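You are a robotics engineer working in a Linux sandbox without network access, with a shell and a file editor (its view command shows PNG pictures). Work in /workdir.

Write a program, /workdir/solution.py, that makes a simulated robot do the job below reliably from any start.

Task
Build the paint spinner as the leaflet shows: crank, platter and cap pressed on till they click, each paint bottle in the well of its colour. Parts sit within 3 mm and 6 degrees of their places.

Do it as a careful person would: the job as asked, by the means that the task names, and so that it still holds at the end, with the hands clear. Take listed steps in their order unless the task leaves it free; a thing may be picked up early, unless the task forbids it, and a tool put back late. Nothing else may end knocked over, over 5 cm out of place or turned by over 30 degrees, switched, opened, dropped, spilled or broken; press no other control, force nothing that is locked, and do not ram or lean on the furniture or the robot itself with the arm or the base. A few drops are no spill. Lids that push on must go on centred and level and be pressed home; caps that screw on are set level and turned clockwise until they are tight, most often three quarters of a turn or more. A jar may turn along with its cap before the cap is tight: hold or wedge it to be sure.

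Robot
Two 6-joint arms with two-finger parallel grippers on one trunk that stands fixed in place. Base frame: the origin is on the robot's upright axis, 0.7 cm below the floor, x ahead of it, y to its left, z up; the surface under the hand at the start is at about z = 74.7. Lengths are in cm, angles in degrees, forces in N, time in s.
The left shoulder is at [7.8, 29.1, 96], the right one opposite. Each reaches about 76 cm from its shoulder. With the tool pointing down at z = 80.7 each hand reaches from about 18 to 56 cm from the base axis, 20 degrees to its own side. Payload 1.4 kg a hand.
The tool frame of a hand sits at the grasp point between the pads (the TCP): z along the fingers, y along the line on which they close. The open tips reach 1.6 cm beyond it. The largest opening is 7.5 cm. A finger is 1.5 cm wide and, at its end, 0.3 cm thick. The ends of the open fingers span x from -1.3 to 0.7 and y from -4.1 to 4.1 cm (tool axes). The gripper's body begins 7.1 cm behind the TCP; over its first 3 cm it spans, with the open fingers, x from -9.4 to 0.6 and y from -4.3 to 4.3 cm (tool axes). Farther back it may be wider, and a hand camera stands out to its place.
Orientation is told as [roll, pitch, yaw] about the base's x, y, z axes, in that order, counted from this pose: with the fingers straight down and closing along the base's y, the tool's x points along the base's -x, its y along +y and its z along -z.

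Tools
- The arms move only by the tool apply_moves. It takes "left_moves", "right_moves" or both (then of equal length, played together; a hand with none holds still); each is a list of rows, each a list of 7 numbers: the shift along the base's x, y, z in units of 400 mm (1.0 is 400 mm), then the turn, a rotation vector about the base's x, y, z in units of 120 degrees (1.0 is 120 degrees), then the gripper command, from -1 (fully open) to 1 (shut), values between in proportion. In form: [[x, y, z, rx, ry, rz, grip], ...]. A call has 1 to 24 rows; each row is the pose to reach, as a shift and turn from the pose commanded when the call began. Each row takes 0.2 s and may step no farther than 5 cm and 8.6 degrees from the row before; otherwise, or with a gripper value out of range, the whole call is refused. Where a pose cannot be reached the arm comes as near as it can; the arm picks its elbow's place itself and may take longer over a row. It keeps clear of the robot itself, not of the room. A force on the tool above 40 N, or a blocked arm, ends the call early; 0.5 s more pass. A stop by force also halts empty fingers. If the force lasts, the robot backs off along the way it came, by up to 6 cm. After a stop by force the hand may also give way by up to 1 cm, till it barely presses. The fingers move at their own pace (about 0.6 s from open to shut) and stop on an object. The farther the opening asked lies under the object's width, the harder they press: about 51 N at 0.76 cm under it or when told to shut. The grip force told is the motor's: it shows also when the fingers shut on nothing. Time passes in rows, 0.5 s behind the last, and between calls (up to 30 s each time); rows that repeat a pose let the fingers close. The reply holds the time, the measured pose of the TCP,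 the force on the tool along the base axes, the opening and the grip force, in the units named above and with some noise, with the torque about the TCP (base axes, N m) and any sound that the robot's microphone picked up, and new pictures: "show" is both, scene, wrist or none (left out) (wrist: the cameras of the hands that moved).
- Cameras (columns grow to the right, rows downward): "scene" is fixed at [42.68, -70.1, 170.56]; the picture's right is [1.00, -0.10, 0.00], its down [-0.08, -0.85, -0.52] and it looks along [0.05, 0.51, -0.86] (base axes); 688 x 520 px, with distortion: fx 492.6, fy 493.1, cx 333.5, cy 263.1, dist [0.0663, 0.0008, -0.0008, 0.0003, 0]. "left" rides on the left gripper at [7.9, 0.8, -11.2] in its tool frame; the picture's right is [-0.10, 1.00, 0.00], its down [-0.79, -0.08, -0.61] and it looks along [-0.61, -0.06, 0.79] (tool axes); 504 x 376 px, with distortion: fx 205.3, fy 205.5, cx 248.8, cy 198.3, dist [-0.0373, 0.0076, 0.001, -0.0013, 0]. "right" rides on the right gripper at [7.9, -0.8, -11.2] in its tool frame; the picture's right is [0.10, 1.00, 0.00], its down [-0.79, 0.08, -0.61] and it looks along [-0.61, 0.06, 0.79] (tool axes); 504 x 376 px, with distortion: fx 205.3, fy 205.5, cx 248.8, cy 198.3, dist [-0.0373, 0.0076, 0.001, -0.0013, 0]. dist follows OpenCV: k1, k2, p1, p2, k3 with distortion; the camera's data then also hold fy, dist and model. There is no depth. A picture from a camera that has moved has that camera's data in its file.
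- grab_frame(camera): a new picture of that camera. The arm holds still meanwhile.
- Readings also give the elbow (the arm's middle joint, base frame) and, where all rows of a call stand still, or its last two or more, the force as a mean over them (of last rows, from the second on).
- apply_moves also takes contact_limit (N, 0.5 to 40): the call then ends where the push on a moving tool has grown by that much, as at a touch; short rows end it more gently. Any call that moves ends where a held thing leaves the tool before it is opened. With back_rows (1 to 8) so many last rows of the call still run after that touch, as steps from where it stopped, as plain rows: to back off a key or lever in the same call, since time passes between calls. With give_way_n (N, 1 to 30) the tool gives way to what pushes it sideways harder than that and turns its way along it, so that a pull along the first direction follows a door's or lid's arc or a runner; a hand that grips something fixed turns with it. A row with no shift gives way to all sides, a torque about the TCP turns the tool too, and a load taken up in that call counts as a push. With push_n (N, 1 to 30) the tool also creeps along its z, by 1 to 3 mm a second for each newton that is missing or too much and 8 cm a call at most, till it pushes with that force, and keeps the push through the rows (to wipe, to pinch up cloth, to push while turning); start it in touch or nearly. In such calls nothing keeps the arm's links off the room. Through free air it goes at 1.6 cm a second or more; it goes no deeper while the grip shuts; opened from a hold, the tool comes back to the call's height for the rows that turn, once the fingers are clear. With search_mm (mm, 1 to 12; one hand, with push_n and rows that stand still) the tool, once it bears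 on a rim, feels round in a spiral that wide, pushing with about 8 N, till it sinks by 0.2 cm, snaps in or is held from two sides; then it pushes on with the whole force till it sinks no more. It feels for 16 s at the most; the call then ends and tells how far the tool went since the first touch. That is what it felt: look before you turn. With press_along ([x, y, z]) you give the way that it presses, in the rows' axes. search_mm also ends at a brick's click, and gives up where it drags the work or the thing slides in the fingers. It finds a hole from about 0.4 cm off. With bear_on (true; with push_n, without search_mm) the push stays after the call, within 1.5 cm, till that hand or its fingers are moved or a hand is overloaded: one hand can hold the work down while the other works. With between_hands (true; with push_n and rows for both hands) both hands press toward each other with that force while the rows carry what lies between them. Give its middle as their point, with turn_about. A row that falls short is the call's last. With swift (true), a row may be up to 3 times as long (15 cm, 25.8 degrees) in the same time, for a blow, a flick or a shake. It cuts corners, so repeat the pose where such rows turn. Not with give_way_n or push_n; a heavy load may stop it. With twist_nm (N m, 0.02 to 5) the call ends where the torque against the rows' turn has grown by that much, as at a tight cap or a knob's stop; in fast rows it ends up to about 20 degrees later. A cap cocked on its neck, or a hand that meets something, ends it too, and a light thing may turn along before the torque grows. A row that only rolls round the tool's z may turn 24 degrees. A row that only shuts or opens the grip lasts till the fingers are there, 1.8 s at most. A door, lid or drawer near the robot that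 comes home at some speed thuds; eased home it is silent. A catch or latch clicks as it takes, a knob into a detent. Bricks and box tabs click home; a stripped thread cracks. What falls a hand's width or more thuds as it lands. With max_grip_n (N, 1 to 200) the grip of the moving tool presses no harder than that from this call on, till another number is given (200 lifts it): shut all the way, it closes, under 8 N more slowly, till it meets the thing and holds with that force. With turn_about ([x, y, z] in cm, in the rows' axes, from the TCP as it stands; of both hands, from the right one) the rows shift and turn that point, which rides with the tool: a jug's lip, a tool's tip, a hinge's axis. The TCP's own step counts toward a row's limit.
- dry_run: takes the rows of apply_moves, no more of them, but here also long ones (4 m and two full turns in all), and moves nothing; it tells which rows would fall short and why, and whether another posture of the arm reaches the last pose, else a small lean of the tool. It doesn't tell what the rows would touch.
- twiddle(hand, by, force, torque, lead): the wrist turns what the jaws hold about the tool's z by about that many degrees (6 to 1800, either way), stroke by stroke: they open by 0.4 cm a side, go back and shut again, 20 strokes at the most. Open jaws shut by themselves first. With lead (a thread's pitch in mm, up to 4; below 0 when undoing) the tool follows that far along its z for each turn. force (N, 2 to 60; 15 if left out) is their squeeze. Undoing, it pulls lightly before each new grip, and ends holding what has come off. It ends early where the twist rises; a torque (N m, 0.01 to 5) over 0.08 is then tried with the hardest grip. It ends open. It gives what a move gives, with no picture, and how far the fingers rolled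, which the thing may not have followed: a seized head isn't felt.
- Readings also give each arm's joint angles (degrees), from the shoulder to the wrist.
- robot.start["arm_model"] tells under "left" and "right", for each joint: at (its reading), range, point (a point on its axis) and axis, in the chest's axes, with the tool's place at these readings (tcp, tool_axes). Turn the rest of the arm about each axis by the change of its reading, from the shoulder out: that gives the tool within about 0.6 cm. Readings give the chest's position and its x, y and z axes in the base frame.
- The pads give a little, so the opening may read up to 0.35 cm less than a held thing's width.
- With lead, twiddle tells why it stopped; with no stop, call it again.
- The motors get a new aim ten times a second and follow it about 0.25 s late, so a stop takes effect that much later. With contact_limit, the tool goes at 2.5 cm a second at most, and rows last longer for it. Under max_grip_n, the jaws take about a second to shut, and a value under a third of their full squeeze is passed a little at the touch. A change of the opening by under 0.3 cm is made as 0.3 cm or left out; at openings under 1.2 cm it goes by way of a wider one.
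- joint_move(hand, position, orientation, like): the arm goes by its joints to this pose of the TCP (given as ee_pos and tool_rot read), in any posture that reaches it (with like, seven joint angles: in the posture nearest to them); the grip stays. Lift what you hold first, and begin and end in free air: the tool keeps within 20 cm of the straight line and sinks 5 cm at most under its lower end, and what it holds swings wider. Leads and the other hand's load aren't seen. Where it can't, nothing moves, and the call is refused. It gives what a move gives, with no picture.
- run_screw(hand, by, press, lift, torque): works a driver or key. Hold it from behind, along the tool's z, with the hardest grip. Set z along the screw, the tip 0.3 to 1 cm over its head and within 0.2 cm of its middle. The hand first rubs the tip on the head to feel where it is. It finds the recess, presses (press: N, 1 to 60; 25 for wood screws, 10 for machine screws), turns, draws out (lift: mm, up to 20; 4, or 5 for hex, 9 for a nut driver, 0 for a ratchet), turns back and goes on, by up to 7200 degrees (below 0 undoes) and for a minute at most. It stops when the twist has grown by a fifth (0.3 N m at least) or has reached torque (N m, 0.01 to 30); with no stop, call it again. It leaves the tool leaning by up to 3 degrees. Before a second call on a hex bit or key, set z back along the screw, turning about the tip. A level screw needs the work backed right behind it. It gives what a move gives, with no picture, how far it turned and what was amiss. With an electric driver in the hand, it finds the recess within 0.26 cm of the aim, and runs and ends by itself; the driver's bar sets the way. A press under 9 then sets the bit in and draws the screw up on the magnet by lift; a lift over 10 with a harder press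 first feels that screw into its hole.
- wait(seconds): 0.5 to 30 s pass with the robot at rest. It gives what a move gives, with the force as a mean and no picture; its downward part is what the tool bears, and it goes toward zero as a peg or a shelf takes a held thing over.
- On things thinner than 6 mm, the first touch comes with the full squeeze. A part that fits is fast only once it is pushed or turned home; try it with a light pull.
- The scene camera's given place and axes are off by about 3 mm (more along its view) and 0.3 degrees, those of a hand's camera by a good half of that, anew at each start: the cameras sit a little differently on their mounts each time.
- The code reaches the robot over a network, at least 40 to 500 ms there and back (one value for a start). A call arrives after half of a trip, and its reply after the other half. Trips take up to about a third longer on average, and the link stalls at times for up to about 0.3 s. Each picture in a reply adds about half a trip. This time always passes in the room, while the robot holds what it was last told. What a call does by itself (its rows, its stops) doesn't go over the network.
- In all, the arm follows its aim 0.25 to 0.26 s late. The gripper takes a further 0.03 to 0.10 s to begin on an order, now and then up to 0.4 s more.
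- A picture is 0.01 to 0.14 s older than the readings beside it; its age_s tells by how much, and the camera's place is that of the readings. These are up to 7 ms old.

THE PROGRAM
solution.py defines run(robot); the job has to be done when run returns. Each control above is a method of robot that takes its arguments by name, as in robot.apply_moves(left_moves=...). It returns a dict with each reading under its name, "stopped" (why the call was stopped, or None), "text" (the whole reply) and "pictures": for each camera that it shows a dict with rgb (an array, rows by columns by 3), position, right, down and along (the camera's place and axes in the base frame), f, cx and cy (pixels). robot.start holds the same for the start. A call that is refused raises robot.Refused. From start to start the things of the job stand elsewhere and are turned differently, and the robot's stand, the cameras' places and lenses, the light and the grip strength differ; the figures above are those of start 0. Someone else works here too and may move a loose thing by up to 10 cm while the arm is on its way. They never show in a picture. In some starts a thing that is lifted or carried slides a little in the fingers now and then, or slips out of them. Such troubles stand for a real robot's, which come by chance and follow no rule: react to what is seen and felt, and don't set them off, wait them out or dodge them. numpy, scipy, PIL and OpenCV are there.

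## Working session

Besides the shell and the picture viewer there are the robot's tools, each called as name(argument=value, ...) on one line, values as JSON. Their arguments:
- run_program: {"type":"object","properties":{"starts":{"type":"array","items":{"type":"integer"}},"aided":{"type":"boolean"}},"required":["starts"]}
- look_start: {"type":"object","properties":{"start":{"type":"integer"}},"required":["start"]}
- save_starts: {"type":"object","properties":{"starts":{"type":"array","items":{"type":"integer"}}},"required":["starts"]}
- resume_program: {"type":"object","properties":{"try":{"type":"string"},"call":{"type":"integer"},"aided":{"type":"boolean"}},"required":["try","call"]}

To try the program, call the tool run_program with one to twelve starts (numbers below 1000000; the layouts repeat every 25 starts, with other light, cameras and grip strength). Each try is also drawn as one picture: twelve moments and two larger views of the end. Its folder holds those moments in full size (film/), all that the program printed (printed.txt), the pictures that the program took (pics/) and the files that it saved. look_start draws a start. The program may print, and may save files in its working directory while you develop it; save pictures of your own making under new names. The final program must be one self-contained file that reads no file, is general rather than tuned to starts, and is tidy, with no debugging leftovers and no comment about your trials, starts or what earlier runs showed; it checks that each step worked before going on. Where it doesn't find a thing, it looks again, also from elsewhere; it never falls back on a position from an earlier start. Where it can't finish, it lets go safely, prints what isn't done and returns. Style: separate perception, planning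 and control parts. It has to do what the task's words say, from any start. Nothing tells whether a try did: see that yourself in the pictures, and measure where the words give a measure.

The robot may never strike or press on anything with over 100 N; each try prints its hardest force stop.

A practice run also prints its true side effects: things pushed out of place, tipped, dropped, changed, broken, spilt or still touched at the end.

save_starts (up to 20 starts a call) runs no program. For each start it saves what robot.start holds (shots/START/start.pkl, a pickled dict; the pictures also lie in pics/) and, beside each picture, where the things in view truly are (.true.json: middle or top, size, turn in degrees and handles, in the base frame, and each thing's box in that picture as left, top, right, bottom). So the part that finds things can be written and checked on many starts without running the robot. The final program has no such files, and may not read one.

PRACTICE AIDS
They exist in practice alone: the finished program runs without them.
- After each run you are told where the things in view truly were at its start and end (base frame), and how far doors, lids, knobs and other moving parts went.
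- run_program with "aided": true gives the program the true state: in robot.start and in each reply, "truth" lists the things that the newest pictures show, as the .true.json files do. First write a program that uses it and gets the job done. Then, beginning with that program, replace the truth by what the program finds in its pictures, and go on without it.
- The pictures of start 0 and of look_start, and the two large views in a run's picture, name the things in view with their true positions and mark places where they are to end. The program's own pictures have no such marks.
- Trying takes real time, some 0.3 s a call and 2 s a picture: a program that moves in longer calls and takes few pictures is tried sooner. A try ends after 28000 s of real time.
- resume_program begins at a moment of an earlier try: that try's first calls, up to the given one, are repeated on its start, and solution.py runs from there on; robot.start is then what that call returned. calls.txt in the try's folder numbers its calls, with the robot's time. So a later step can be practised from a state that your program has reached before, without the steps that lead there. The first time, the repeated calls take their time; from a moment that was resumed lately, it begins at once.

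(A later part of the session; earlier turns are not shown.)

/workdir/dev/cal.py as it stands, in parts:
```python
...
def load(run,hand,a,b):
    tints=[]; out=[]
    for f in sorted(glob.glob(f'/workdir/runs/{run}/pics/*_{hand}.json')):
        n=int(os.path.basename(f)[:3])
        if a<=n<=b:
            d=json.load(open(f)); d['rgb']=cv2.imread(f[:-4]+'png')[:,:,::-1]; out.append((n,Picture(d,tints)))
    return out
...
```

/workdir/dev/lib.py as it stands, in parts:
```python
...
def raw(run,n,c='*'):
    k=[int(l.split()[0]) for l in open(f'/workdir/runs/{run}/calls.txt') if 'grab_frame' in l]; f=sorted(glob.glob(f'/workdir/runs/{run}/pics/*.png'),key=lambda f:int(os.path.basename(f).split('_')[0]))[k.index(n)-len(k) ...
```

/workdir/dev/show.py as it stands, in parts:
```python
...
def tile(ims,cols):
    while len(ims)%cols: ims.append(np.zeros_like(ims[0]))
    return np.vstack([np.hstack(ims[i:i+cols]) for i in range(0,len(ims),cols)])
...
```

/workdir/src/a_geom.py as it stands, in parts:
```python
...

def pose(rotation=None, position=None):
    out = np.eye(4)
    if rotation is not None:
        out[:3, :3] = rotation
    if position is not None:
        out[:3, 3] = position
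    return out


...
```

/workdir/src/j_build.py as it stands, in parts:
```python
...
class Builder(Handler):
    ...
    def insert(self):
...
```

run_program(starts=[1005,1006,1007,1008,1009,1010,1011,1012,1013,1014,1015,1016])

```text
start 1005: the program ran to its end; ended at 800 s after 487 calls; force stops 0; side effects: none; picture: runs/058_start1005/film.png
truly, at the start (base frame, cm): spinner base middle [47.8, -5.4, 76.8], turned -90.0 degrees; red gear middle [37.4, -35.8, 77.9], turned -34.0 degrees; yellow gear middle [63.1, -15.3, 75.1], turned -7.0 degrees; blue gear middle [60.7, -47.9, 77.3], turned -59.0 degrees; gear bridge middle [45.1, -34.3, 76.7], turned -91.0 degrees; splash guard middle [63.2, 38.6, 76.9], turned -139.0 degrees; round card middle [43.8, 24.8, 76.8], turned -96.0 degrees; red paint bottle middle [47.0, -52.9, 78.0], turned 93.0 degrees; yellow paint bottle middle [44.0, -52.2, 75.2], turned -178.0 degrees; blue paint bottle middle [32.8, -28.8, 78.8], turned 147.0 degrees; orange crank middle [61.9, -38.0, 74.7], turned 126.0 degrees; black platter middle [56.3, 21.3, 76.4], turned 92.0 degrees; purple cap middle [31.5, 3.7, 75.1], turned -169.0 degrees; gear board middle [45.6, -34.3, 74.9], turned -91.0 degrees; bowl board middle [50.4, 31.0, 75.8], turned -96.0 degrees
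truly, at the end (base frame, cm): spinner base middle [47.8, -5.4, 76.8], turned -90.0 degrees; yellow gear middle [50.3, -3.9, 77.2], turned 157.0 degrees; blue gear middle [50.3, -10.9, 78.8], turned 137.0 degrees; gear bridge middle [50.3, -6.2, 79.7], turned -90.0 degrees; splash guard middle [50.2, 0.6, 81.7], turned -163.0 degrees; round card middle [50.3, 0.6, 83.0], turned -121.0 degrees; red paint bottle middle [41.6, -6.4, 80.0], turned 170.0 degrees; yellow paint bottle middle [41.5, -11.4, 80.0], turned -81.0 degrees; blue paint bottle middle [41.5, -16.4, 80.0], turned 162.0 degrees; orange crank middle [50.2, -12.2, 82.6], turned -93.0 degrees; black platter middle [50.3, 0.6, 83.1], turned 74.0 degrees; purple cap middle [50.3, 0.6, 84.4], turned -165.0 degrees; gear board middle [45.6, -34.3, 74.9], turned -91.0 degrees
The paint spinner is built.

start 1006: the program ran to its end; ended at 1127 s after 603 calls; force stops 0; side effects: none; picture: runs/058_start1006/film.png
truly, at the start (base frame, cm): spinner base middle [48.6, -1.5, 77.0], turned -91.0 degrees; red gear middle [28.6, -34.3, 77.6], turned -129.0 degrees; yellow gear middle [77.0, -34.6, 75.3], turned 60.0 degrees; blue gear middle [53.2, -39.6, 77.6], turned -91.0 degrees; gear bridge middle [44.3, -31.9, 76.8], turned -91.0 degrees; splash guard middle [63.0, 42.4, 77.0], turned -136.0 degrees; round card middle [42.9, 25.7, 77.0], turned -91.0 degrees; red paint bottle middle [30.7, -12.7, 78.1], turned -41.0 degrees; yellow paint bottle middle [55.0, -54.5, 78.1], turned 77.0 degrees; blue paint bottle middle [62.2, -12.8, 78.1], turned 179.0 degrees; orange crank middle [58.5, -22.5, 75.6], turned -164.0 degrees; black platter middle [55.9, 25.5, 76.5], turned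 -91.0 degrees; purple cap middle [36.4, 7.0, 75.3], turned 30.0 degrees; gear board middle [44.8, -31.9, 75.1], turned -91.0 degrees; bowl board middle [49.0, 32.4, 75.9], turned -91.0 degrees
truly, at the end (base frame, cm): spinner base middle [48.6, -1.5, 77.0], turned -91.0 degrees; red gear middle [51.3, 4.4, 79.3], turned -60.0 degrees; yellow gear middle [51.2, -0.1, 77.4], turned -90.0 degrees; blue gear middle [51.0, -7.0, 78.9], turned 103.0 degrees; gear bridge middle [51.1, -2.3, 79.8], turned -91.0 degrees; splash guard middle [51.3, 4.5, 81.8], turned -161.0 degrees; round card middle [51.2, 4.4, 83.2], turned -94.0 degrees; red paint bottle middle [42.5, -2.3, 80.1], turned 16.0 degrees; yellow paint bottle middle [42.3, -7.4, 80.1], turned 164.0 degrees; blue paint bottle middle [42.2, -12.4, 80.1], turned -180.0 degrees; orange crank middle [50.9, -8.4, 82.7], turned -93.0 degrees; purple cap middle [51.3, 4.4, 84.6], turned 30.0 degrees; gear board middle [44.8, -32.0, 75.1], turned -92.0 degrees
The paint spinner is built.

start 1007: the program ran to its end; ended at 856 s after 496 calls; force stops 0; side effects: none; picture: runs/058_start1007/film.png
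truly, at the start (base frame, cm): spinner base middle [47.2, 11.7, 77.1], turned -99.0 degrees; red gear middle [60.5, 1.4, 77.3], turned 165.0 degrees; yellow gear middle [31.6, 11.7, 75.4], turned -160.0 degrees; blue gear middle [42.6, -41.8, 76.9], turned -39.0 degrees; gear bridge middle [40.5, -18.4, 76.9], turned -96.0 degrees; splash guard middle [55.6, 58.5, 77.0], turned -110.0 degrees; round card middle [38.0, 40.6, 77.1], turned -105.0 degrees; red paint bottle middle [27.0, -21.1, 79.0], turned 169.0 degrees; yellow paint bottle middle [50.1, -22.4, 79.0], turned 115.0 degrees; blue paint bottle middle [69.1, -33.6, 78.2], turned 161.0 degrees; orange crank middle [47.6, -11.1, 75.8], turned 63.0 degrees; black platter middle [56.5, 35.8, 76.6], turned -58.0 degrees; purple cap middle [31.7, 52.6, 75.8], turned -52.0 degrees; bowl board middle [45.5, 45.7, 76.0], turned -105.0 degrees; gear board middle [41.0, -18.5, 75.1], turned -96.0 degrees
truly, at the end (base frame, cm): spinner base middle [47.2, 11.7, 77.1], turned -99.0 degrees; yellow gear middle [49.9, 12.7, 77.5], turned 6.0 degrees; blue gear middle [48.9, 5.9, 79.0], turned 152.0 degrees; gear bridge middle [49.6, 10.5, 79.9], turned -99.0 degrees; splash guard middle [50.5, 17.2, 81.9], turned -137.0 degrees; round card middle [50.6, 17.2, 83.2], turned -133.0 degrees; red paint bottle middle [41.0, 11.6, 80.2], turned 150.0 degrees; yellow paint bottle middle [40.2, 6.6, 80.2], turned 157.0 degrees; blue paint bottle middle [39.5, 1.7, 80.2], turned -152.0 degrees; orange crank middle [48.7, 4.6, 82.8], turned -99.0 degrees; black platter middle [50.6, 17.2, 83.3], turned -85.0 degrees; purple cap middle [50.6, 17.2, 84.7], turned -1.0 degrees; bowl board middle [45.5, 45.7, 76.0], turned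 -105.0 degrees
The paint spinner is built.

start 1008: the program ran to its end; ended at 754 s after 490 calls; force stops 0; side effects: none; picture: runs/058_start1008/film.png
truly, at the start (base frame, cm): spinner base middle [51.9, 13.3, 77.2], turned -86.0 degrees; red gear middle [39.2, -4.8, 78.2], turned 170.0 degrees; yellow gear middle [55.5, -16.5, 76.3], turned -92.0 degrees; blue gear middle [69.3, -21.5, 77.0], turned -105.0 degrees; gear bridge middle [45.9, -17.7, 77.0], turned -92.0 degrees; splash guard middle [58.2, 55.9, 77.2], turned -19.0 degrees; round card middle [45.0, 38.7, 77.2], turned -87.0 degrees; red paint bottle middle [37.6, 12.4, 78.3], turned -97.0 degrees; yellow paint bottle middle [35.2, -18.4, 79.1], turned 118.0 degrees; blue paint bottle middle [31.9, 5.2, 78.3], turned 101.0 degrees; orange crank middle [34.6, -37.7, 75.1], turned -173.0 degrees; black platter middle [58.0, 39.4, 76.7], turned -87.0 degrees; purple cap middle [39.7, 63.6, 75.5], turned 132.0 degrees; bowl board middle [50.6, 45.8, 76.1], turned -87.0 degrees; gear board middle [46.4, -17.7, 75.3], turned -92.0 degrees
truly, at the end (base frame, cm): spinner base middle [51.9, 13.3, 77.2], turned -86.0 degrees; yellow gear middle [54.3, 14.9, 77.6], turned 98.0 degrees; blue gear middle [54.8, 8.0, 79.1], turned 75.0 degrees; gear bridge middle [54.4, 12.6, 80.0], turned -86.0 degrees; splash guard middle [54.0, 19.4, 82.0], turned -89.0 degrees; round card middle [53.9, 19.4, 83.4], turned -119.0 degrees; red paint bottle middle [45.8, 11.9, 80.3], turned 156.0 degrees; yellow paint bottle middle [46.0, 6.9, 80.3], turned 164.0 degrees; blue paint bottle middle [46.5, 1.9, 80.3], turned 109.0 degrees; orange crank middle [54.8, 6.7, 82.9],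 turned -89.0 degrees; black platter middle [53.9, 19.4, 83.4], turned -108.0 degrees; purple cap middle [53.9, 19.4, 84.8], turned 43.0 degrees; bowl board middle [50.6, 45.9, 76.1], turned -87.0 degrees
The paint spinner is built.

start 1009: the program ran to its end; ended at 1651 s after 1027 calls; force stops 0; side effects: spin red paint on the floor; picture: runs/058_start1009/film.png
truly, at the start (base frame, cm): spinner base middle [51.3, 15.5, 76.5], turned -89.0 degrees; red gear middle [70.9, 3.3, 76.7], turned -57.0 degrees; yellow gear middle [57.8, -40.5, 74.8], turned -65.0 degrees; blue gear middle [64.2, -26.7, 77.1], turned -138.0 degrees; gear bridge middle [52.0, -15.2, 76.3], turned -84.0 degrees; splash guard middle [51.1, 59.8, 76.5], turned -158.0 degrees; round card middle [42.3, 43.0, 76.5], turned -92.0 degrees; red paint bottle middle [32.8, -16.0, 77.6], turned -126.0 degrees; yellow paint bottle middle [37.3, 0.4, 77.6], turned 98.0 degrees; blue paint bottle middle [35.6, -25.6, 77.6], turned 34.0 degrees; orange crank middle [41.1, -10.8, 75.2], turned -9.0 degrees; black platter middle [55.3, 42.6, 76.0], turned -92.0 degrees; purple cap middle [30.5, 29.0, 74.8], turned -98.0 degrees; gear board middle [52.5, -15.2, 74.6], turned -84.0 degrees
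truly, at the end (base frame, cm): spinner base middle [51.3, 15.5, 76.5], turned -89.0 degrees; yellow gear middle [53.8, 17.0, 76.9], turned 174.0 degrees; blue gear middle [53.9, 10.1, 78.4], turned 40.0 degrees; gear bridge middle [53.8, 14.8, 79.3], turned -89.0 degrees; splash guard middle [53.6, 21.7, 81.3], turned 147.0 degrees; round card middle [53.7, 21.5, 82.7], turned -92.0 degrees; yellow paint bottle middle [37.3, 0.4, 77.6], turned 98.0 degrees; orange crank middle [53.8, 8.8, 82.2], turned -92.0 degrees; black platter middle [53.7, 21.6, 82.7], turned -125.0 degrees; purple cap middle [53.7, 21.6, 84.1], turned -52.0 degrees; bowl board middle [48.5, 49.6, 75.4], turned -92.0 degrees
Stopped: the blue paint bottle is not in sight.
Not done: blue paint bottle, yellow paint bottle, red paint bottle.

start 1010: the program ran to its end; ended at 818 s after 502 calls; force stops 0; side effects: none; picture: runs/058_start1010/film.png
truly, at the start (base frame, cm): spinner base middle [51.5, -2.8, 76.7], turned -91.0 degrees; red gear middle [37.4, -6.1, 76.9], turned 62.0 degrees; yellow gear middle [56.0, -32.8, 75.8], turned -89.0 degrees; blue gear middle [68.9, -36.1, 76.5], turned -25.0 degrees; gear bridge middle [46.5, -34.5, 76.5], turned -89.0 degrees; splash guard middle [57.9, 42.0, 76.6], turned -41.0 degrees; round card middle [38.3, 22.9, 76.7], turned -86.0 degrees; red paint bottle middle [27.9, -39.8, 75.1], turned -91.0 degrees; yellow paint bottle middle [44.8, -55.1, 77.8], turned 72.0 degrees; blue paint bottle middle [29.6, -17.2, 77.8], turned -109.0 degrees; orange crank middle [36.9, -32.7, 75.4], turned -108.0 degrees; black platter middle [51.2, 23.9, 76.2], turned -86.0 degrees; purple cap middle [39.2, 32.0, 75.8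], turned -114.0 degrees; bowl board middle [43.7, 30.1, 75.6], turned -86.0 degrees; gear board middle [47.0, -34.5, 74.7], turned -89.0 degrees
truly, at the end (base frame, cm): spinner base middle [51.5, -2.8, 76.7], turned -91.0 degrees; yellow gear middle [54.1, -1.4, 77.1], turned 162.0 degrees; blue gear middle [53.9, -8.3, 78.6], turned 159.0 degrees; gear bridge middle [54.0, -3.7, 79.5], turned -91.0 degrees; splash guard middle [54.1, 3.1, 81.5], turned -86.0 degrees; round card middle [54.2, 3.1, 82.8], turned -117.0 degrees; red paint bottle middle [45.4, -3.8, 79.8], turned 58.0 degrees; yellow paint bottle middle [45.3, -8.7, 79.8], turned 160.0 degrees; blue paint bottle middle [45.1, -13.7, 79.8], turned -116.0 degrees; orange crank middle [53.8, -9.6, 82.4], turned -95.0 degrees; black platter middle [54.2, 3.1, 82.9], turned -113.0 degrees; purple cap middle [54.2, 3.1, 84.3], turned -123.0 degrees; gear board middle [47.0, -34.6, 74.7], turned -89.0 degrees
The paint spinner is built.

start 1011: the program ran to its end; ended at 799 s after 497 calls; force stops 0; side effects: none; picture: runs/058_start1011/film.png
truly, at the start (base frame, cm): spinner base middle [52.9, 5.7, 76.5], turned -91.0 degrees; red gear middle [56.6, -13.3, 77.5], turned 44.0 degrees; yellow gear middle [59.3, -30.7, 75.6], turned 148.0 degrees; blue gear middle [41.6, -47.3, 76.3], turned 148.0 degrees; gear bridge middle [47.1, -25.0, 76.3], turned -94.0 degrees; splash guard middle [65.9, 49.3, 76.4], turned -9.0 degrees; round card middle [46.8, 30.7, 76.5], turned -99.0 degrees; red paint bottle middle [57.5, -22.4, 78.4], turned -164.0 degrees; yellow paint bottle middle [39.2, -29.9, 78.4], turned 9.0 degrees; blue paint bottle middle [29.6, -25.0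, 77.6], turned -117.0 degrees; orange crank middle [29.7, -39.2, 74.4], turned 134.0 degrees; black platter middle [42.8, 45.3, 76.0], turned -32.0 degrees; purple cap middle [37.4, 17.0, 74.8], turned -101.0 degrees; gear board middle [47.6, -25.0, 74.6], turned -94.0 degrees
truly, at the end (base frame, cm): spinner base middle [52.9, 5.7, 76.5], turned -91.0 degrees; blue gear middle [55.3, 0.2, 78.4], turned -9.0 degrees; gear bridge middle [55.4, 4.9, 79.3], turned -91.0 degrees; splash guard middle [55.4, 11.7, 81.3], turned -6.0 degrees; round card middle [55.5, 11.6, 82.7], turned -110.0 degrees; red paint bottle middle [46.6, 4.8, 79.6], turned -108.0 degrees; yellow paint bottle middle [46.5, -0.1, 79.6], turned 61.0 degrees; blue paint bottle middle [46.5, -5.2, 79.6], turned -94.0 degrees; orange crank middle [55.2, -1.1, 82.2], turned -91.0 degrees; black platter middle [55.5, 11.7, 82.7], turned -74.0 degrees; purple cap middle [55.5, 11.7, 84.1], turned -97.0 degrees
The paint spinner is built.

start 1012: the program ran to its end; ended at 694 s after 457 calls; force stops 0; side effects: none; picture: runs/058_start1012/film.png
truly, at the start (base frame, cm): spinner base middle [51.0, -3.3, 76.8], turned -85.0 degrees; red gear middle [55.8, -23.1, 77.9], turned 125.0 degrees; yellow gear middle [31.2, -21.8, 75.9], turned -72.0 degrees; blue gear middle [58.9, -58.1, 76.7], turned 45.0 degrees; gear bridge middle [44.7, -33.8, 76.7], turned -92.0 degrees; splash guard middle [43.5, 46.5, 76.6], turned -117.0 degrees; round card middle [41.0, 23.6, 76.8], turned -88.0 degrees; red paint bottle middle [29.4, -48.5, 78.0], turned -13.0 degrees; yellow paint bottle middle [53.9, -34.5, 78.8], turned 1.0 degrees; blue paint bottle middle [37.6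, -50.7, 78.0], turned -90.0 degrees; orange crank middle [27.7, -30.9, 74.8], turned 124.0 degrees; black platter middle [54.0, 24.0, 76.4], turned -88.0 degrees; purple cap middle [29.2, 30.2, 75.1], turned 56.0 degrees; gear board middle [45.2, -33.8, 74.9], turned -92.0 degrees; bowl board middle [46.8, 30.6, 75.8], turned -88.0 degrees
truly, at the end (base frame, cm): spinner base middle [51.0, -3.3, 76.8], turned -85.0 degrees; gear bridge middle [53.6, -3.9, 79.7], turned -85.0 degrees; splash guard middle [53.0, 2.8, 81.7], turned 167.0 degrees; round card middle [53.0, 2.8, 83.0], turned -133.0 degrees; red paint bottle middle [45.0, -4.9, 80.0], turned 82.0 degrees; yellow paint bottle middle [45.4, -9.9, 80.0], turned 66.0 degrees; blue paint bottle middle [45.7, -14.8, 80.0], turned -31.0 degrees; orange crank middle [54.0, -9.9, 82.6], turned -88.0 degrees; black platter middle [53.0, 2.9, 83.1], turned -122.0 degrees; purple cap middle [53.0, 2.9, 84.4], turned -51.0 degrees; gear board middle [45.2, -33.8, 74.9], turned -92.0 degrees
The paint spinner is built.

start 1013: the program ran to its end; ended at 955 s after 523 calls; force stops 0; side effects: none; picture: runs/058_start1013/film.png
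truly, at the start (base frame, cm): spinner base middle [49.0, -4.3, 76.6], turned -89.0 degrees; red gear middle [76.3, -30.8, 76.9], turned -124.0 degrees; yellow gear middle [48.2, -60.7, 74.9], turned 136.0 degrees; blue gear middle [53.9, -42.3, 77.3], turned -93.0 degrees; gear bridge middle [45.2, -34.4, 76.5], turned -93.0 degrees; splash guard middle [52.7, 41.2, 76.7], turned -160.0 degrees; round card middle [44.0, 20.3, 76.7], turned -83.0 degrees; red paint bottle middle [70.5, -45.0, 77.8], turned -160.0 degrees; yellow paint bottle middle [66.2, -24.9, 75.1], turned 89.0 degrees; blue paint bottle middle [58.3, -32.0, 78.6], turned -176.0 degrees; orange crank middle [36.3, -34.1, 75.4], turned 126.0 degrees; black platter middle [62.5, 17.5, 76.2], turned -98.0 degrees; purple cap middle [35.2, 30.6, 75.7], turned -143.0 degrees; gear board middle [45.7, -34.4, 74.7], turned -93.0 degrees; bowl board middle [49.1, 27.8, 75.6], turned -83.0 degrees
truly, at the end (base frame, cm): spinner base middle [49.0, -4.3, 76.6], turned -89.0 degrees; blue gear middle [51.6, -9.7, 78.6], turned 103.0 degrees; gear bridge middle [51.5, -5.0, 79.5], turned -89.0 degrees; splash guard middle [51.4, 1.8, 81.5], turned 166.0 degrees; round card middle [51.3, 1.7, 82.8], turned -59.0 degrees; red paint bottle middle [42.9, -5.4, 79.8], turned -161.0 degrees; yellow paint bottle middle [43.0, -10.5, 79.8], turned -54.0 degrees; blue paint bottle middle [43.1, -15.4, 79.8], turned -153.0 degrees; orange crank middle [51.6, -11.0, 82.4], turned -90.0 degrees; black platter middle [51.4, 1.8, 82.9], turned -126.0 degrees; purple cap middle [51.4, 1.8, 84.3], turned 176.0 degrees; gear board middle [45.7, -34.5, 74.7], turned -93.0 degrees
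The paint spinner is built.

start 1014: the program ran to its end; ended at 790 s after 488 calls; force stops 0; side effects: none; picture: runs/058_start1014/film.png
truly, at the start (base frame, cm): spinner base middle [50.5, 3.1, 76.6], turned -84.0 degrees; red gear middle [33.6, -37.4, 76.8], turned -34.0 degrees; yellow gear middle [67.5, -15.0, 74.9], turned -55.0 degrees; blue gear middle [64.7, -36.5, 77.2], turned -157.0 degrees; gear bridge middle [49.9, -28.2, 76.4], turned -84.0 degrees; splash guard middle [40.7, 45.5, 76.6], turned -101.0 degrees; round card middle [38.7, 27.9, 76.6], turned -80.0 degrees; red paint bottle middle [38.3, -46.8, 75.0], turned 5.0 degrees; yellow paint bottle middle [62.1, -24.1, 78.5], turned 143.0 degrees; blue paint bottle middle [36.3, -9.4, 77.7], turned -134.0 degrees; orange crank middle [33.4, -31.2, 74.5], turned -133.0 degrees; black platter middle [51.5, 30.2, 76.1], turned -80.0 degrees; purple cap middle [35.2, 4.1, 74.9], turned -12.0 degrees; bowl board middle [43.4, 35.6, 75.5], turned -80.0 degrees; gear board middle [50.4, -28.2, 74.6], turned -84.0 degrees
truly, at the end (base frame, cm): spinner base middle [50.5, 3.1, 76.6], turned -84.0 degrees; blue gear middle [53.6, -2.1, 78.5], turned 0.0 degrees; gear bridge middle [53.0, 2.6, 79.4], turned -84.0 degrees; splash guard middle [52.3, 9.3, 81.4], turned -150.0 degrees; round card middle [52.2, 9.3, 82.7], turned -172.0 degrees; red paint bottle middle [44.5, 1.4, 79.7], turned 107.0 degrees; yellow paint bottle middle [45.0, -3.6, 79.7], turned -160.0 degrees; blue paint bottle middle [45.5, -8.5, 79.7], turned -138.0 degrees; orange crank middle [53.6, -3.4, 82.3], turned -88.0 degrees; black platter middle [52.3, 9.3, 82.8], turned -114.0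 degrees; purple cap middle [52.3, 9.3, 84.2], turned 42.0 degrees; bowl board middle [43.4, 35.6, 75.5], turned -80.0 degrees
The paint spinner is built.

start 1015: the program ran to its end; ended at 1271 s after 585 calls; force stops 0; side effects: none; picture: runs/058_start1015/film.png
truly, at the start (base frame, cm): spinner base middle [46.6, 5.6, 76.9], turned -93.0 degrees; red gear middle [30.8, -42.6, 75.1], turned -4.0 degrees; yellow gear middle [32.0, -25.9, 76.0], turned 45.0 degrees; blue gear middle [58.9, -15.7, 77.3], turned 86.0 degrees; gear bridge middle [41.7, -24.7, 76.8], turned -93.0 degrees; splash guard middle [58.7, 53.7, 76.9], turned 4.0 degrees; round card middle [40.8, 34.8, 77.0], turned -98.0 degrees; red paint bottle middle [71.4, -21.1, 78.1], turned 144.0 degrees; yellow paint bottle middle [49.3, -42.0, 78.1], turned 170.0 degrees; blue paint bottle middle [31.9, 2.4, 78.1], turned -102.0 degrees; orange crank middle [31.5, -12.6, 75.7], turned 40.0 degrees; black platter middle [53.7, 33.0, 76.5], turned -98.0 degrees; purple cap middle [43.5, 57.6, 75.2], turned -157.0 degrees; bowl board middle [47.6, 40.7, 75.9], turned -98.0 degrees; gear board middle [42.2, -24.7, 75.0], turned -93.0 degrees
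truly, at the end (base frame, cm): spinner base middle [46.2, 5.3, 76.9], turned -92.0 degrees; blue gear middle [48.5, -0.2, 78.9], turned -96.0 degrees; gear bridge middle [48.7, 4.5, 79.8], turned -92.0 degrees; splash guard middle [48.9, 11.3, 81.8], turned -1.0 degrees; round card middle [49.0, 11.2, 83.1], turned -93.0 degrees; red paint bottle middle [40.1, 4.6, 80.1], turned 115.0 degrees; yellow paint bottle middle [39.9, -0.5, 80.1], turned -121.0 degrees; blue paint bottle middle [39.7, -5.4, 80.1], turned -99.0 degrees; orange crank middle [48.6, -1.6, 82.7], turned -90.0 degrees; black platter middle [49.0, 11.2, 83.2], turned -127.0 degrees; purple cap middle [49.0, 11.2, 84.6], turned 2.0 degrees; bowl board middle [47.6, 40.7, 75.9], turned -98.0 degrees; gear board middle [42.2, -24.7, 75.0], turned -93.0 degrees
The paint spinner is built.

start 1016: the program ran to its end; ended at 851 s after 532 calls; force stops 0; side effects: none; picture: runs/058_start1016/film.png
truly, at the start (base frame, cm): spinner base middle [36.4, -25.6, 76.6], turned -130.0 degrees; red gear middle [-5.5, -52.3, 76.9], turned -42.0 degrees; yellow gear middle [25.9, -56.2, 75.6], turned 172.0 degrees; blue gear middle [32.8, -66.4, 76.5], turned -31.0 degrees; gear bridge middle [14.1, -46.7, 76.5], turned -130.0 degrees; splash guard middle [72.0, 5.2, 76.5], turned -124.0 degrees; round card middle [48.4, -1.2, 76.6], turned -139.0 degrees; red paint bottle middle [19.0, -69.1, 77.8], turned 137.0 degrees; yellow paint bottle middle [24.7, -17.0, 77.8], turned -51.0 degrees; blue paint bottle middle [4.3, -67.1, 77.8], turned -92.0 degrees; orange crank middle [33.3, -8.9, 74.5], turned -85.0 degrees; black platter middle [57.0, -11.0, 76.2], turned -139.0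 degrees; purple cap middle [36.2, 3.0, 74.9], turned 171.0 degrees; gear board middle [14.5, -47.0, 74.7], turned -130.0 degrees; spinner leaflet middle [60.2, -48.4, 86.8], turned -122.0 degrees; bowl board middle [57.5, -1.2, 75.6], turned -139.0 degrees
truly, at the end (base frame, cm): spinner base middle [36.4, -25.6, 76.6], turned -130.0 degrees; red gear middle [42.1, -22.5, 79.0], turned -145.0 degrees; yellow gear middle [39.2, -26.0, 77.0], turned -160.0 degrees; blue gear middle [34.8, -31.3, 78.6], turned 75.0 degrees; gear bridge middle [37.8, -27.8, 79.5], turned -130.0 degrees; splash guard middle [42.2, -22.6, 81.5], turned -134.0 degrees; round card middle [42.1, -22.6, 82.8], turned -178.0 degrees; red paint bottle middle [31.0, -22.4, 79.8], turned -151.0 degrees; yellow paint bottle middle [27.7, -26.2, 79.8], turned -70.0 degrees; blue paint bottle middle [24.5, -30.1, 79.8], turned 26.0 degrees; orange crank middle [33.9, -32.3, 82.4], turned -131.0 degrees; black platter middle [42.1, -22.5, 82.9], turned -138.0 degrees; purple cap middle [42.1, -22.5, 84.2], turned -165.0 degrees; gear board middle [14.5, -47.0, 74.7], turned -130.0 degrees
The paint spinner is built.
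```

```bash
cd /workdir && cp solution.py final_058.py && ls runs/058_start1009 && ls runs/058_start1009/pics | wc -l && wc -l runs/058_start1009/calls.txt && head -5 runs/058_start1009/calls.txt | cut -c1-250 && cat dev/fs.py dev/rs.sh dev/lg.sh dev/ov.sh && cat src/z_dev.py
```

```text
calls.txt
film
film.png
pics
printed.txt
solution.py
716
1027 runs/058_start1009/calls.txt
1 0.1 s grab_frame
2 0.3 s grab_frame
3 3.5 s apply_moves
4 5.8 s apply_moves
5 6.0 s grab_frame
# fs.py RUN n1,n2,.. cols scale [crop x,y,w,h]
import sys,cv2; sys.path.insert(0,'/workdir/dev')
from show import tile
sc=float(sys.argv[4]); c=eval(sys.argv[5]) if len(sys.argv)>5 else (0,0,1008,752); ims=[]
for n in sys.argv[2].split(','):
    run=sys.argv[1]
    if ':' in n: s,n=n.split(':'); run=run+'_start'+s
    im=cv2.resize(cv2.imread(f'/workdir/runs/{run}/fit{int(n):03d}.jpg')[c[1]:c[1]+c[3],c[0]:c[0]+c[2]],None,fx=sc,fy=sc,interpolation=cv2.INTER_AREA)
    cv2.putText(im,run[9:]+':'+n,(3,15),0,.5,(0,0,255),2); ims.append(im)
cv2.imwrite('/workdir/view/v.png',tile(ims,int(sys.argv[3])))
#!/bin/bash
# rs.sh RUN CALL [extra] : dev build that resumes from checkpoint cpCALL.pkl of RUN
cd /workdir; echo "CP='$(base64 -w0 runs/$1/cp$2.pkl)'" > /tmp/cp.py; cat $3 /dev/null >> /tmp/cp.py; ./mk.sh /tmp/cp.py
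#!/bin/bash
# lg.sh RUN from to [grep -v pattern]
awk -v a=$2 -v b=$3 '{n=substr($1,2)+0; if(n>=a&&n<=b) print}' /workdir/runs/$1/log.txt | grep -vE "\{\} F .* [0-9.]+ +\{.stops so far|cand|${4:-zzzz}" | sed -E 's/ +/ /g; s/\[ /[/g; s/([^0-9])0\./\1./g; s/spinner //; s/ [0-9]+s\]/]/' | cut -c1-${5:-230}
#!/bin/bash
# ov.sh RUNPREFIX : overview of troubles per try
cd /workdir/runs
for d in $(ls -d $1* | sort -t t -k3 -n); do echo "## $d: $(tr '\n' ' ' < $d/printed.txt | cut -c1-200)"
 ../dev/sm.sh $d | head -1 | cut -d" " -f3-
 grep -E "TROUBLE|heard|leaves|left the|slip|blocked" $d/log.txt | grep -v "'snap'" | sed -E 's/ +/ /g; s/ [0-9]+s\]/]/' | cut -c1-200 | head -${2:-12}
done
import pickle, time, os
np.set_printoptions(precision=2, suppress=True, linewidth=200)
class Dev:
    def __init__(s): s.truth={}; s.calls=0; s.t=0; s.n=0; s.f=None; s.t0=time.time(); s.quiet=False
    def note(s,*a):
        if s.quiet: return
        if s.f is None: s.f=open('log.txt','w')
        print(f'[{s.calls} {s.t:.0f}s]',*[f'{x:.2f}' if isinstance(x,(float,np.floating)) else x for x in a],file=s.f,flush=True)
    def reply(s,args,r):
        if args!='start': s.calls+=1
        s.t=r.get('time',s.t)
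        if r.get('pictures'):
            for t in r.get('truth',[]): s.truth[t['name']]=t
        if isinstance(args,dict):
            h='left' if 'left_moves' in args else 'right'; o={k:v for k,v in args.items() if not k.endswith('_moves')}
            extra={k:v for k,v in r.items() if not k.startswith(('left_','right_','chest','left joints','right joints')) and k not in('time','text','pictures','truth','stopped','stops so far')}
            if 'push_n' in o or 'max_grip_n' in o or r['stopped'] or extra: s.note('  .',h[0],len(args[h+'_moves']),np.array(args[h+'_moves'][-1][:3])*40,{k:v for k,v in o.items() if k!='press_along'},'F',r[h+'_ft_force'],'gap',r[h+'_finger_gap'],r[h+'_grasp_force'],(r['stopped'] or '').replace('stopped in ','').replace('the force on the tool changed by as much','FORCE')[:90],{k[:150]:str(v)[:200] for k,v in extra.items() if not k.startswith('stopped')} or '')
    skip=set()
    def checkpoint(s,b,name):
        if name in s.skip: s.skip.discard(name); return True
        s.note('=====',name)
        s.dump(f'cp{s.calls}',(b.scene.table,b.scene.loose,b.scene.mounted,b.area,b.link.tints,[(a.model.errors,a.model.mount,a.command,a.opening,a.parked) for a in b.arms],s.calls,s.n))
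        if name==globals().get('STOP'): raise Trouble('dev stop')
    def resume(s,b):
        if 'CP' not in globals(): return False
        import base64
        b.scene.table,b.scene.loose,b.scene.mounted,b.area,b.link.tints,A,s.calls,s.n=pickle.loads(base64.b64decode(CP)); s.calls+=2
        for a,x in zip(b.arms,A): a.model.errors,a.model.mount,a.command,a.opening,a.parked=x
        k=b.scene.loose[BASE]; b.scene.lay_out(); b.scene.loose[BASE]=k; s.skip=set(b.scene.mounted); b.done=set(s.skip); b.link.clicks=sum(JOBS[n].snaps for n in s.skip)
        return True
    def dump(s,name,x): pickle.dump(x,open(name+'.pkl','wb'))
    def err(s,name,place):
        t=s.truth.get(name)
        if place is None: return 'MISSING'
        tilt=angle_between(place[:3,2],EZ); c=apply(place,KINDS[name].shape.middle)
        if t is None: return f'at {c} tilt {tilt:.1f}'
        return f"err {c-t['centre']} tilt {tilt:.1f}/{t['tilt']} yaw {wrap(heading(place[:3,0])-t['yaw'],KINDS[name].period or 1e-3):.1f}"
    def compare(s,name,place): s.note('cmp',name,s.err(name,place))
    def rel(s,name):
        if name not in s.truth or BASE not in s.truth: return ''
        b=s.truth[BASE]; t=s.truth[name]; B=pose(rot(EZ*b['yaw']),[*b['centre'][:2],b['foot_top_z'][0]])
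        return f"T {apply(inv(B@JOBS[name].seat),[*t['centre'][:2],t['foot_top_z'][0]])} tilt {t['tilt']} yaw {wrap(t['yaw']-b['yaw']):.0f}"
    def fit(s,tag,view,name,fit):
        if s.quiet: return
        s.n+=1; s.note(f'fit#{s.n}',tag,name,fit.support,fit.count,s.err(name,fit.place))
        P=view.picture; k=2; im=cv2.resize(P.rgb[:,:,::-1].astype(np.uint8),None,fx=k,fy=k,interpolation=cv2.INTER_CUBIC)
        pts,n,c=view.outline(KINDS[name].shape,fit.place); px=P.project(apply(view.into@fit.place,pts))
        if len(pts):
            off,cl=view.find_edges(px,n,c,3)
            for q,o,w in zip(px,off,cl):
                cv2.circle(im,tuple(int(v*16) for v in ((q+.5)*k-.5)),16,(0,255,0) if w>.3 and abs(o)<1 else (255,0,255) if w>.3 else (255,255,0),-1,cv2.LINE_AA,4)
        im=np.ascontiguousarray(im[::-1,::-1]); cv2.putText(im,f'{s.n} {tag} {name} {fit.support:.2f}',(5,745),0,1,(0,0,255),2)
        cv2.imwrite(f'fit{s.n:03d}.jpg',im)
DEV=Dev()
```

View /workdir/runs/058_start1009/film.png

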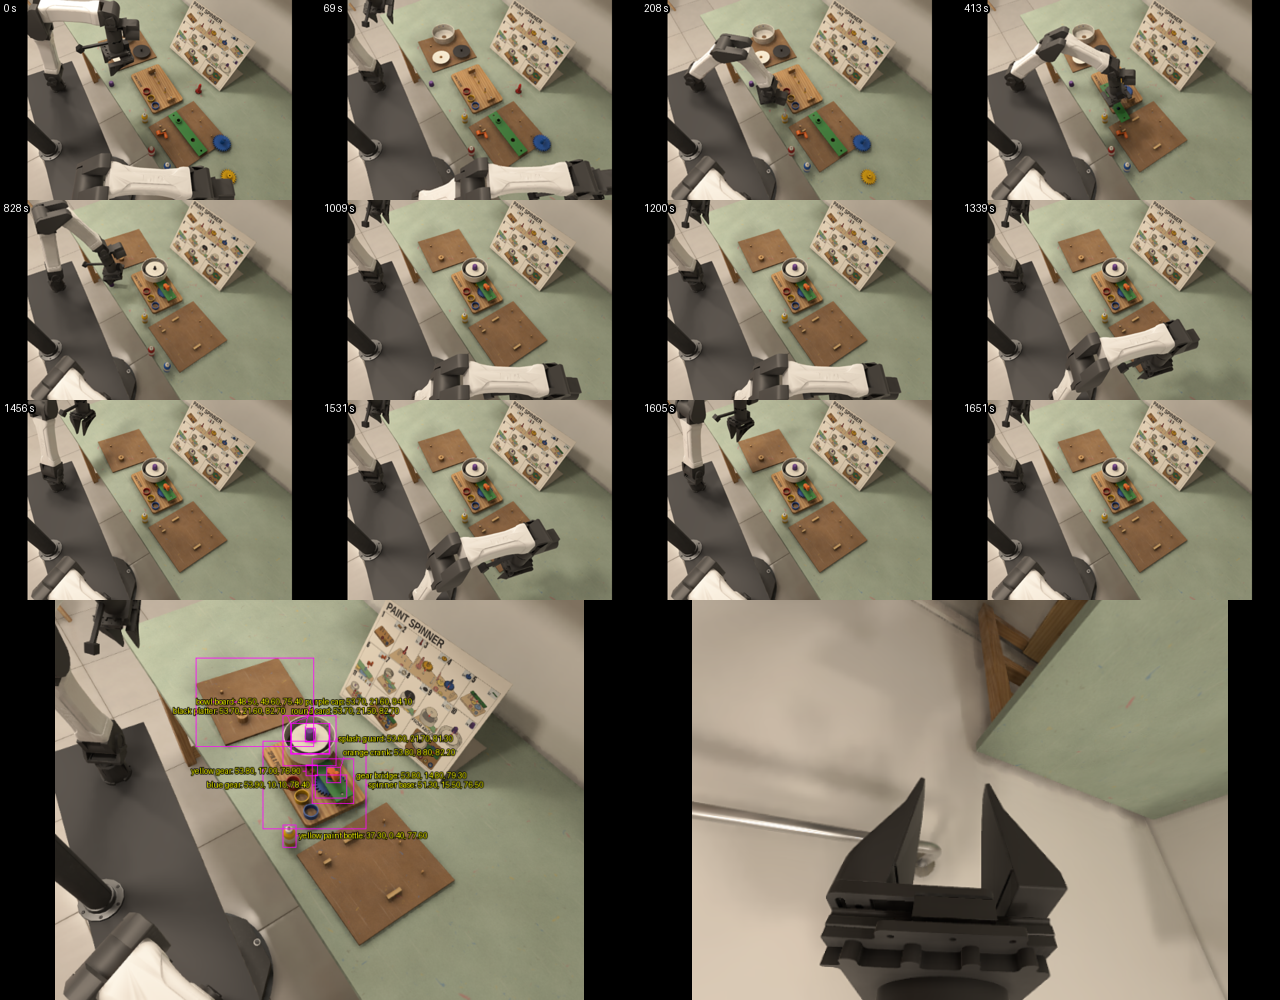

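```bash
cd /workdir/runs/058_start1009 && awk '$2>860 && $2<1030 && $4=="grab_frame"{printf "%s:%s ",$1,$2}' calls.txt; echo; ls pics | grep -v json | sed -n '1,6p'; awk '$4=="grab_frame"{n++; if($2>860&&$2<1030) printf "%d ",n}' calls.txt; cat ../../dev/show.py | head -20
```

```text
519:869.0 528:880.8 533:889.4 535:892.2 537:896.1 539:899.5 541:901.5 543:905.3 545:908.4 547:911.0 549:913.1 550:913.3 553:921.0 555:923.0 557:926.4 559:929.4 561:932.1 563:934.2 564:934.4 567:942.6 569:944.6 571:947.9 573:951.1 575:953.7 577:955.8 578:956.0 581:963.8 583:965.9 585:969.1 587:972.2 589:974.9 591:977.1 592:977.3 595:984.5 597:987.3 599:991.3 601:994.7 603:996.8 605:1000.5 607:1003.6 609:1006.2 611:1008.3 612:1008.5 615:1016.1 617:1018.3 619:1021.7 621:1024.7 623:1027.4 625:1029.5 626:1029.7 
000_left.png
000_right.png
000_scene.png
001_left.png
002_right.png
006_left.png
106 107 108 109 110 111 112 113 114 115 116 117 118 119 120 121 122 123 124 125 126 127 128 129 130 131 132 133 134 135 136 137 138 139 140 141 142 143 144 145 146 147 148 149 150 151 152 153 154 155 import pickle,sys,cv2,numpy as np,glob
def pics(run):
    L=pickle.load(open(glob.glob(f'/workdir/runs/{run}*/**/log.pkl',recursive=True)[0],'rb')); out=[]
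    for r in L:
        for c,p in (r.get('pictures') or {}).items(): out.append((r,c,p))
    return out
def tile(ims,cols):
    while len(ims)%cols: ims.append(np.zeros_like(ims[0]))
    return np.vstack([np.hstack(ims[i:i+cols]) for i in range(0,len(ims),cols)])
if __name__=='__main__':
    P=pics(sys.argv[1]); idx=eval(sys.argv[2]) if len(sys.argv)>2 and sys.argv[2]!='all' else range(len(P))
    sc=float(sys.argv[3]) if len(sys.argv)>3 else 1; cols=int(sys.argv[4]) if len(sys.argv)>4 else 4
    crop=eval(sys.argv[5]) if len(sys.argv)>5 else (0,0,504,376)
    ims=[]
    for k,i in enumerate(idx):
        r,c,p=P[i]; im=p['rgb'][:,:,::-1]
        if c=='scene': im=cv2.resize(im,(504,376))
        cr=crop[k] if isinstance(crop,list) else crop
        im=cv2.resize(im[cr[1]:cr[1]+cr[3],cr[0]:cr[0]+cr[2]],None,fx=sc,fy=sc,interpolation=cv2.INTER_CUBIC)
        if c!="scene": im=np.ascontiguousarray(im[::-1,::-1])
```

```bash
cd /workdir && cat > dev/ps.py <<'E'
# ps.py RUN from to cols scale : the program's own pictures between two calls
import sys,cv2,glob,os,json,numpy as np; sys.path.insert(0,'/workdir/dev')
from show import tile
run,a,b,cols,sc=sys.argv[1],int(sys.argv[2]),int(sys.argv[3]),int(sys.argv[4]),float(sys.argv[5])
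calls=[l.split() for l in open(f'/workdir/runs/{run}/calls.txt')]; g=[(int(c[0]),c[1]) for c in calls if c[3]=='grab_frame']
fs=sorted([f for f in glob.glob(f'/workdir/runs/{run}/pics/*.png') if int(os.path.basename(f).split('_')[0])>0],key=lambda f:int(os.path.basename(f).split('_')[0]))
ims=[]
for (n,t),f in zip(g,fs):
    if a<=n<=b:
        im=cv2.resize(cv2.imread(f),(int(504*sc),int(376*sc)),interpolation=cv2.INTER_AREA if sc<1 else cv2.INTER_CUBIC)
        if 'scene' not in f: im=np.ascontiguousarray(im[::-1,::-1])
        cv2.putText(im,f'{n} {t}s {os.path.basename(f)}',(3,15),0,.5,(0,0,255),2); ims.append(im)
        j=f[:-4]+'.json'
        if os.path.exists(j): d=json.load(open(j)); print(n,t,os.path.basename(f),np.round(d['position'],1),np.round(d['along'],2))
cv2.imwrite('/workdir/view/v.png',tile(ims,cols))
E
python3 dev/ps.py 058_start1009 490 541 3 0.85; sed -n 500,536p runs/058_start1009/calls.txt | tr '\n' ';'
```

```text
497 834.7 545_left.png [21.6 34.6 88.5] [ 0.64 -0.4  -0.66]
499 838.6 547_left.png [43.6 18.9 98.2] [ 0.77  0.17 -0.62]
501 840.6 549_left.png [43.4 18.6 96.9] [ 0.76  0.18 -0.63]
510 850.8 558_left.png [43.5 18.6 94.7] [ 0.76  0.19 -0.63]
515 859.3 563_left.png [43.9 18.5 98.7] [ 0.76  0.19 -0.63]
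519 869.0 567_right.png [ 24.4 -27.4  93. ] [ 0.81  0.12 -0.58]
528 880.8 577_right.png [ 24.6 -27.   89.7] [ 0.81  0.1  -0.58]
533 889.4 582_right.png [ 34.  -17.1 105.4] [ 0.65  0.37 -0.67]
535 892.2 584_right.png [ 41.  -23.3 105.9] [ 0.24  0.69 -0.69]
537 896.1 586_right.png [ 32.6  -8.4 105.4] [ 0.75 -0.1  -0.66]
539 899.5 588_right.png [ 19.2 -16.5 107.7] [ 0.38  0.56 -0.73]
541 901.5 590_right.png [ 22.2 -13.  109.3] [ 0.22  0.37 -0.9 ]
500 840.4 s apply_moves;501 840.6 s grab_frame;502 841.6 s apply_moves;503 842.4 s apply_moves;504 843.3 s apply_moves;505 844.1 s apply_moves;506 845.5 s apply_moves;507 847.8 s apply_moves;508 849.2 s apply_moves;509 850.7 s apply_moves;510 850.8 s grab_frame;511 854.0 s apply_moves;512 855.9 s apply_moves;513 857.1 s apply_moves;514 859.2 s apply_moves;515 859.3 s grab_frame;516 861.3 s apply_moves;517 865.3 s apply_moves;518 868.8 s apply_moves;519 869.0 s grab_frame;520 870.7 s apply_moves;521 871.7 s apply_moves;522 873.6 s apply_moves;523 874.5 s apply_moves;524 875.3 s apply_moves;525 877.0 s apply_moves;526 879.0 s apply_moves;527 880.7 s apply_moves;528 880.8 s grab_frame;529 883.9 s apply_moves;530 885.6 s apply_moves;531 887.6 s apply_moves;532 889.3 s apply_moves;533 889.4 s grab_frame;534 892.1 s apply_moves;535 892.2 s grab_frame;536 895.9 s apply_moves;
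```

View /workdir/view/v.png

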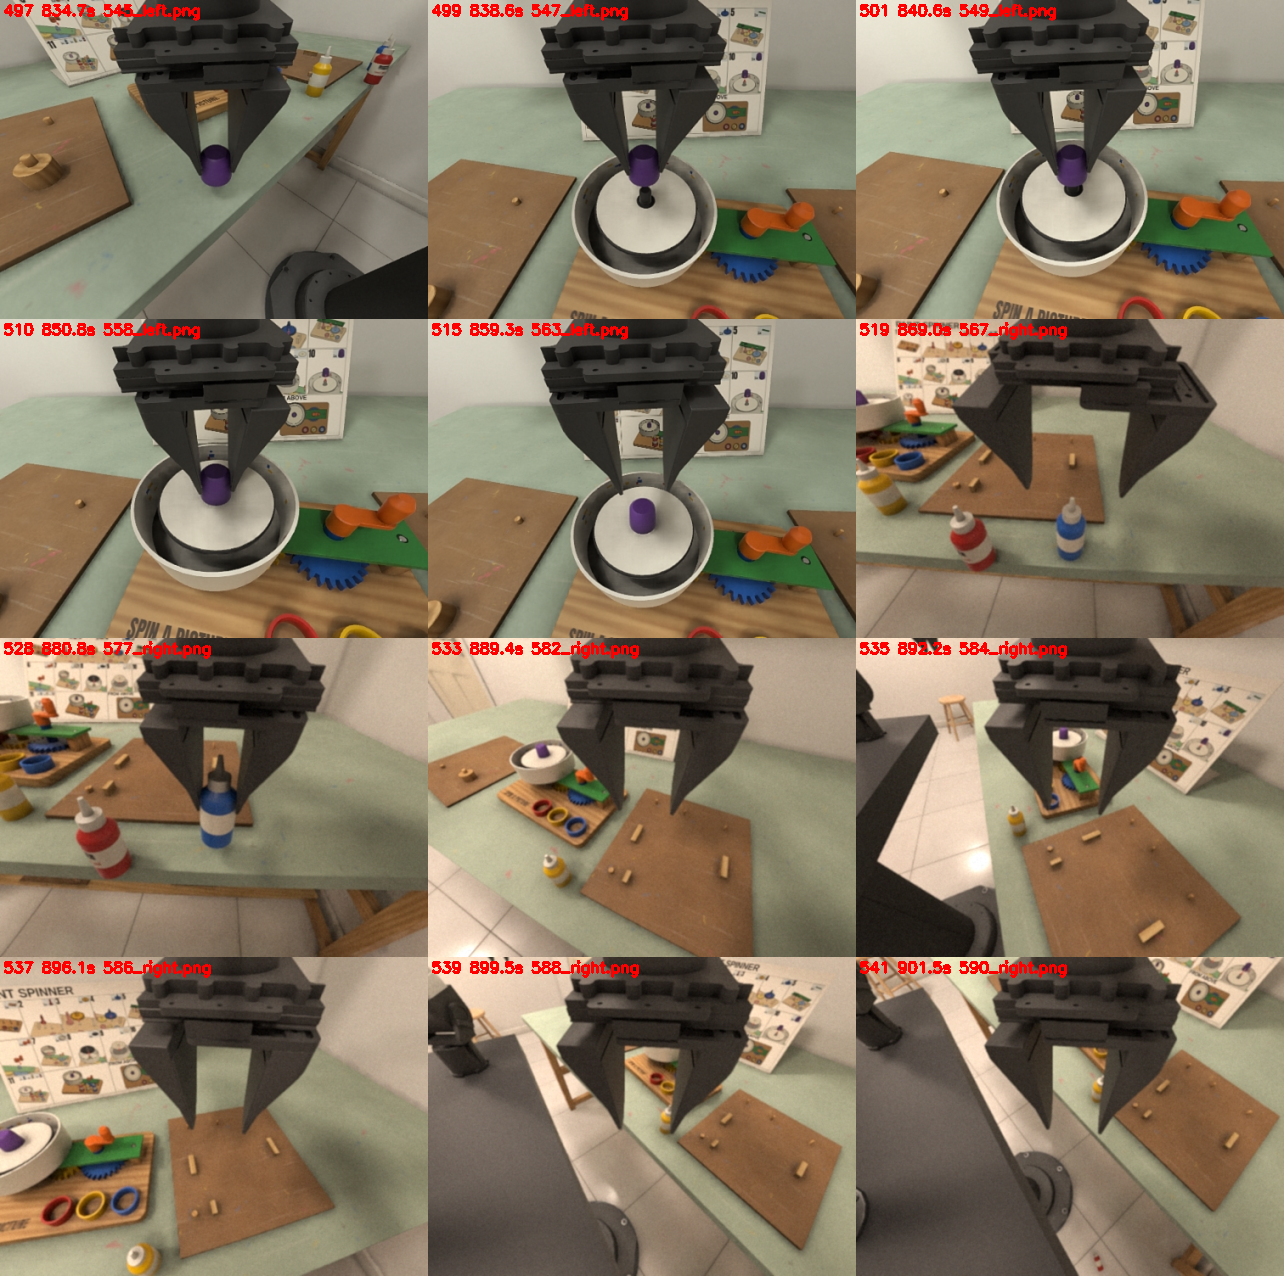

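```bash
cd /workdir && cat > solution.py <<'E'
def run(robot):
    print(robot.start["text"][:1500])
    r = robot.grab_frame(camera="right")
    print([(t["name"], t["centre"], t["tilt"]) for t in r.get("truth", []) if "bottle" in t["name"]], r.get("heard"))
    r = robot.grab_frame(camera="scene")
    print([(t["name"], t["centre"], t["tilt"]) for t in r.get("truth", []) if "bottle" in t["name"]], r.get("heard"))
    for k in range(4):
        r = robot.grab_frame(camera="scene")
        print(r["time"], [(t["name"], t["centre"], t["tilt"]) for t in r.get("truth", []) if "bottle" in t["name"]], r.get("heard"))
E
```

```text
(no output)
```

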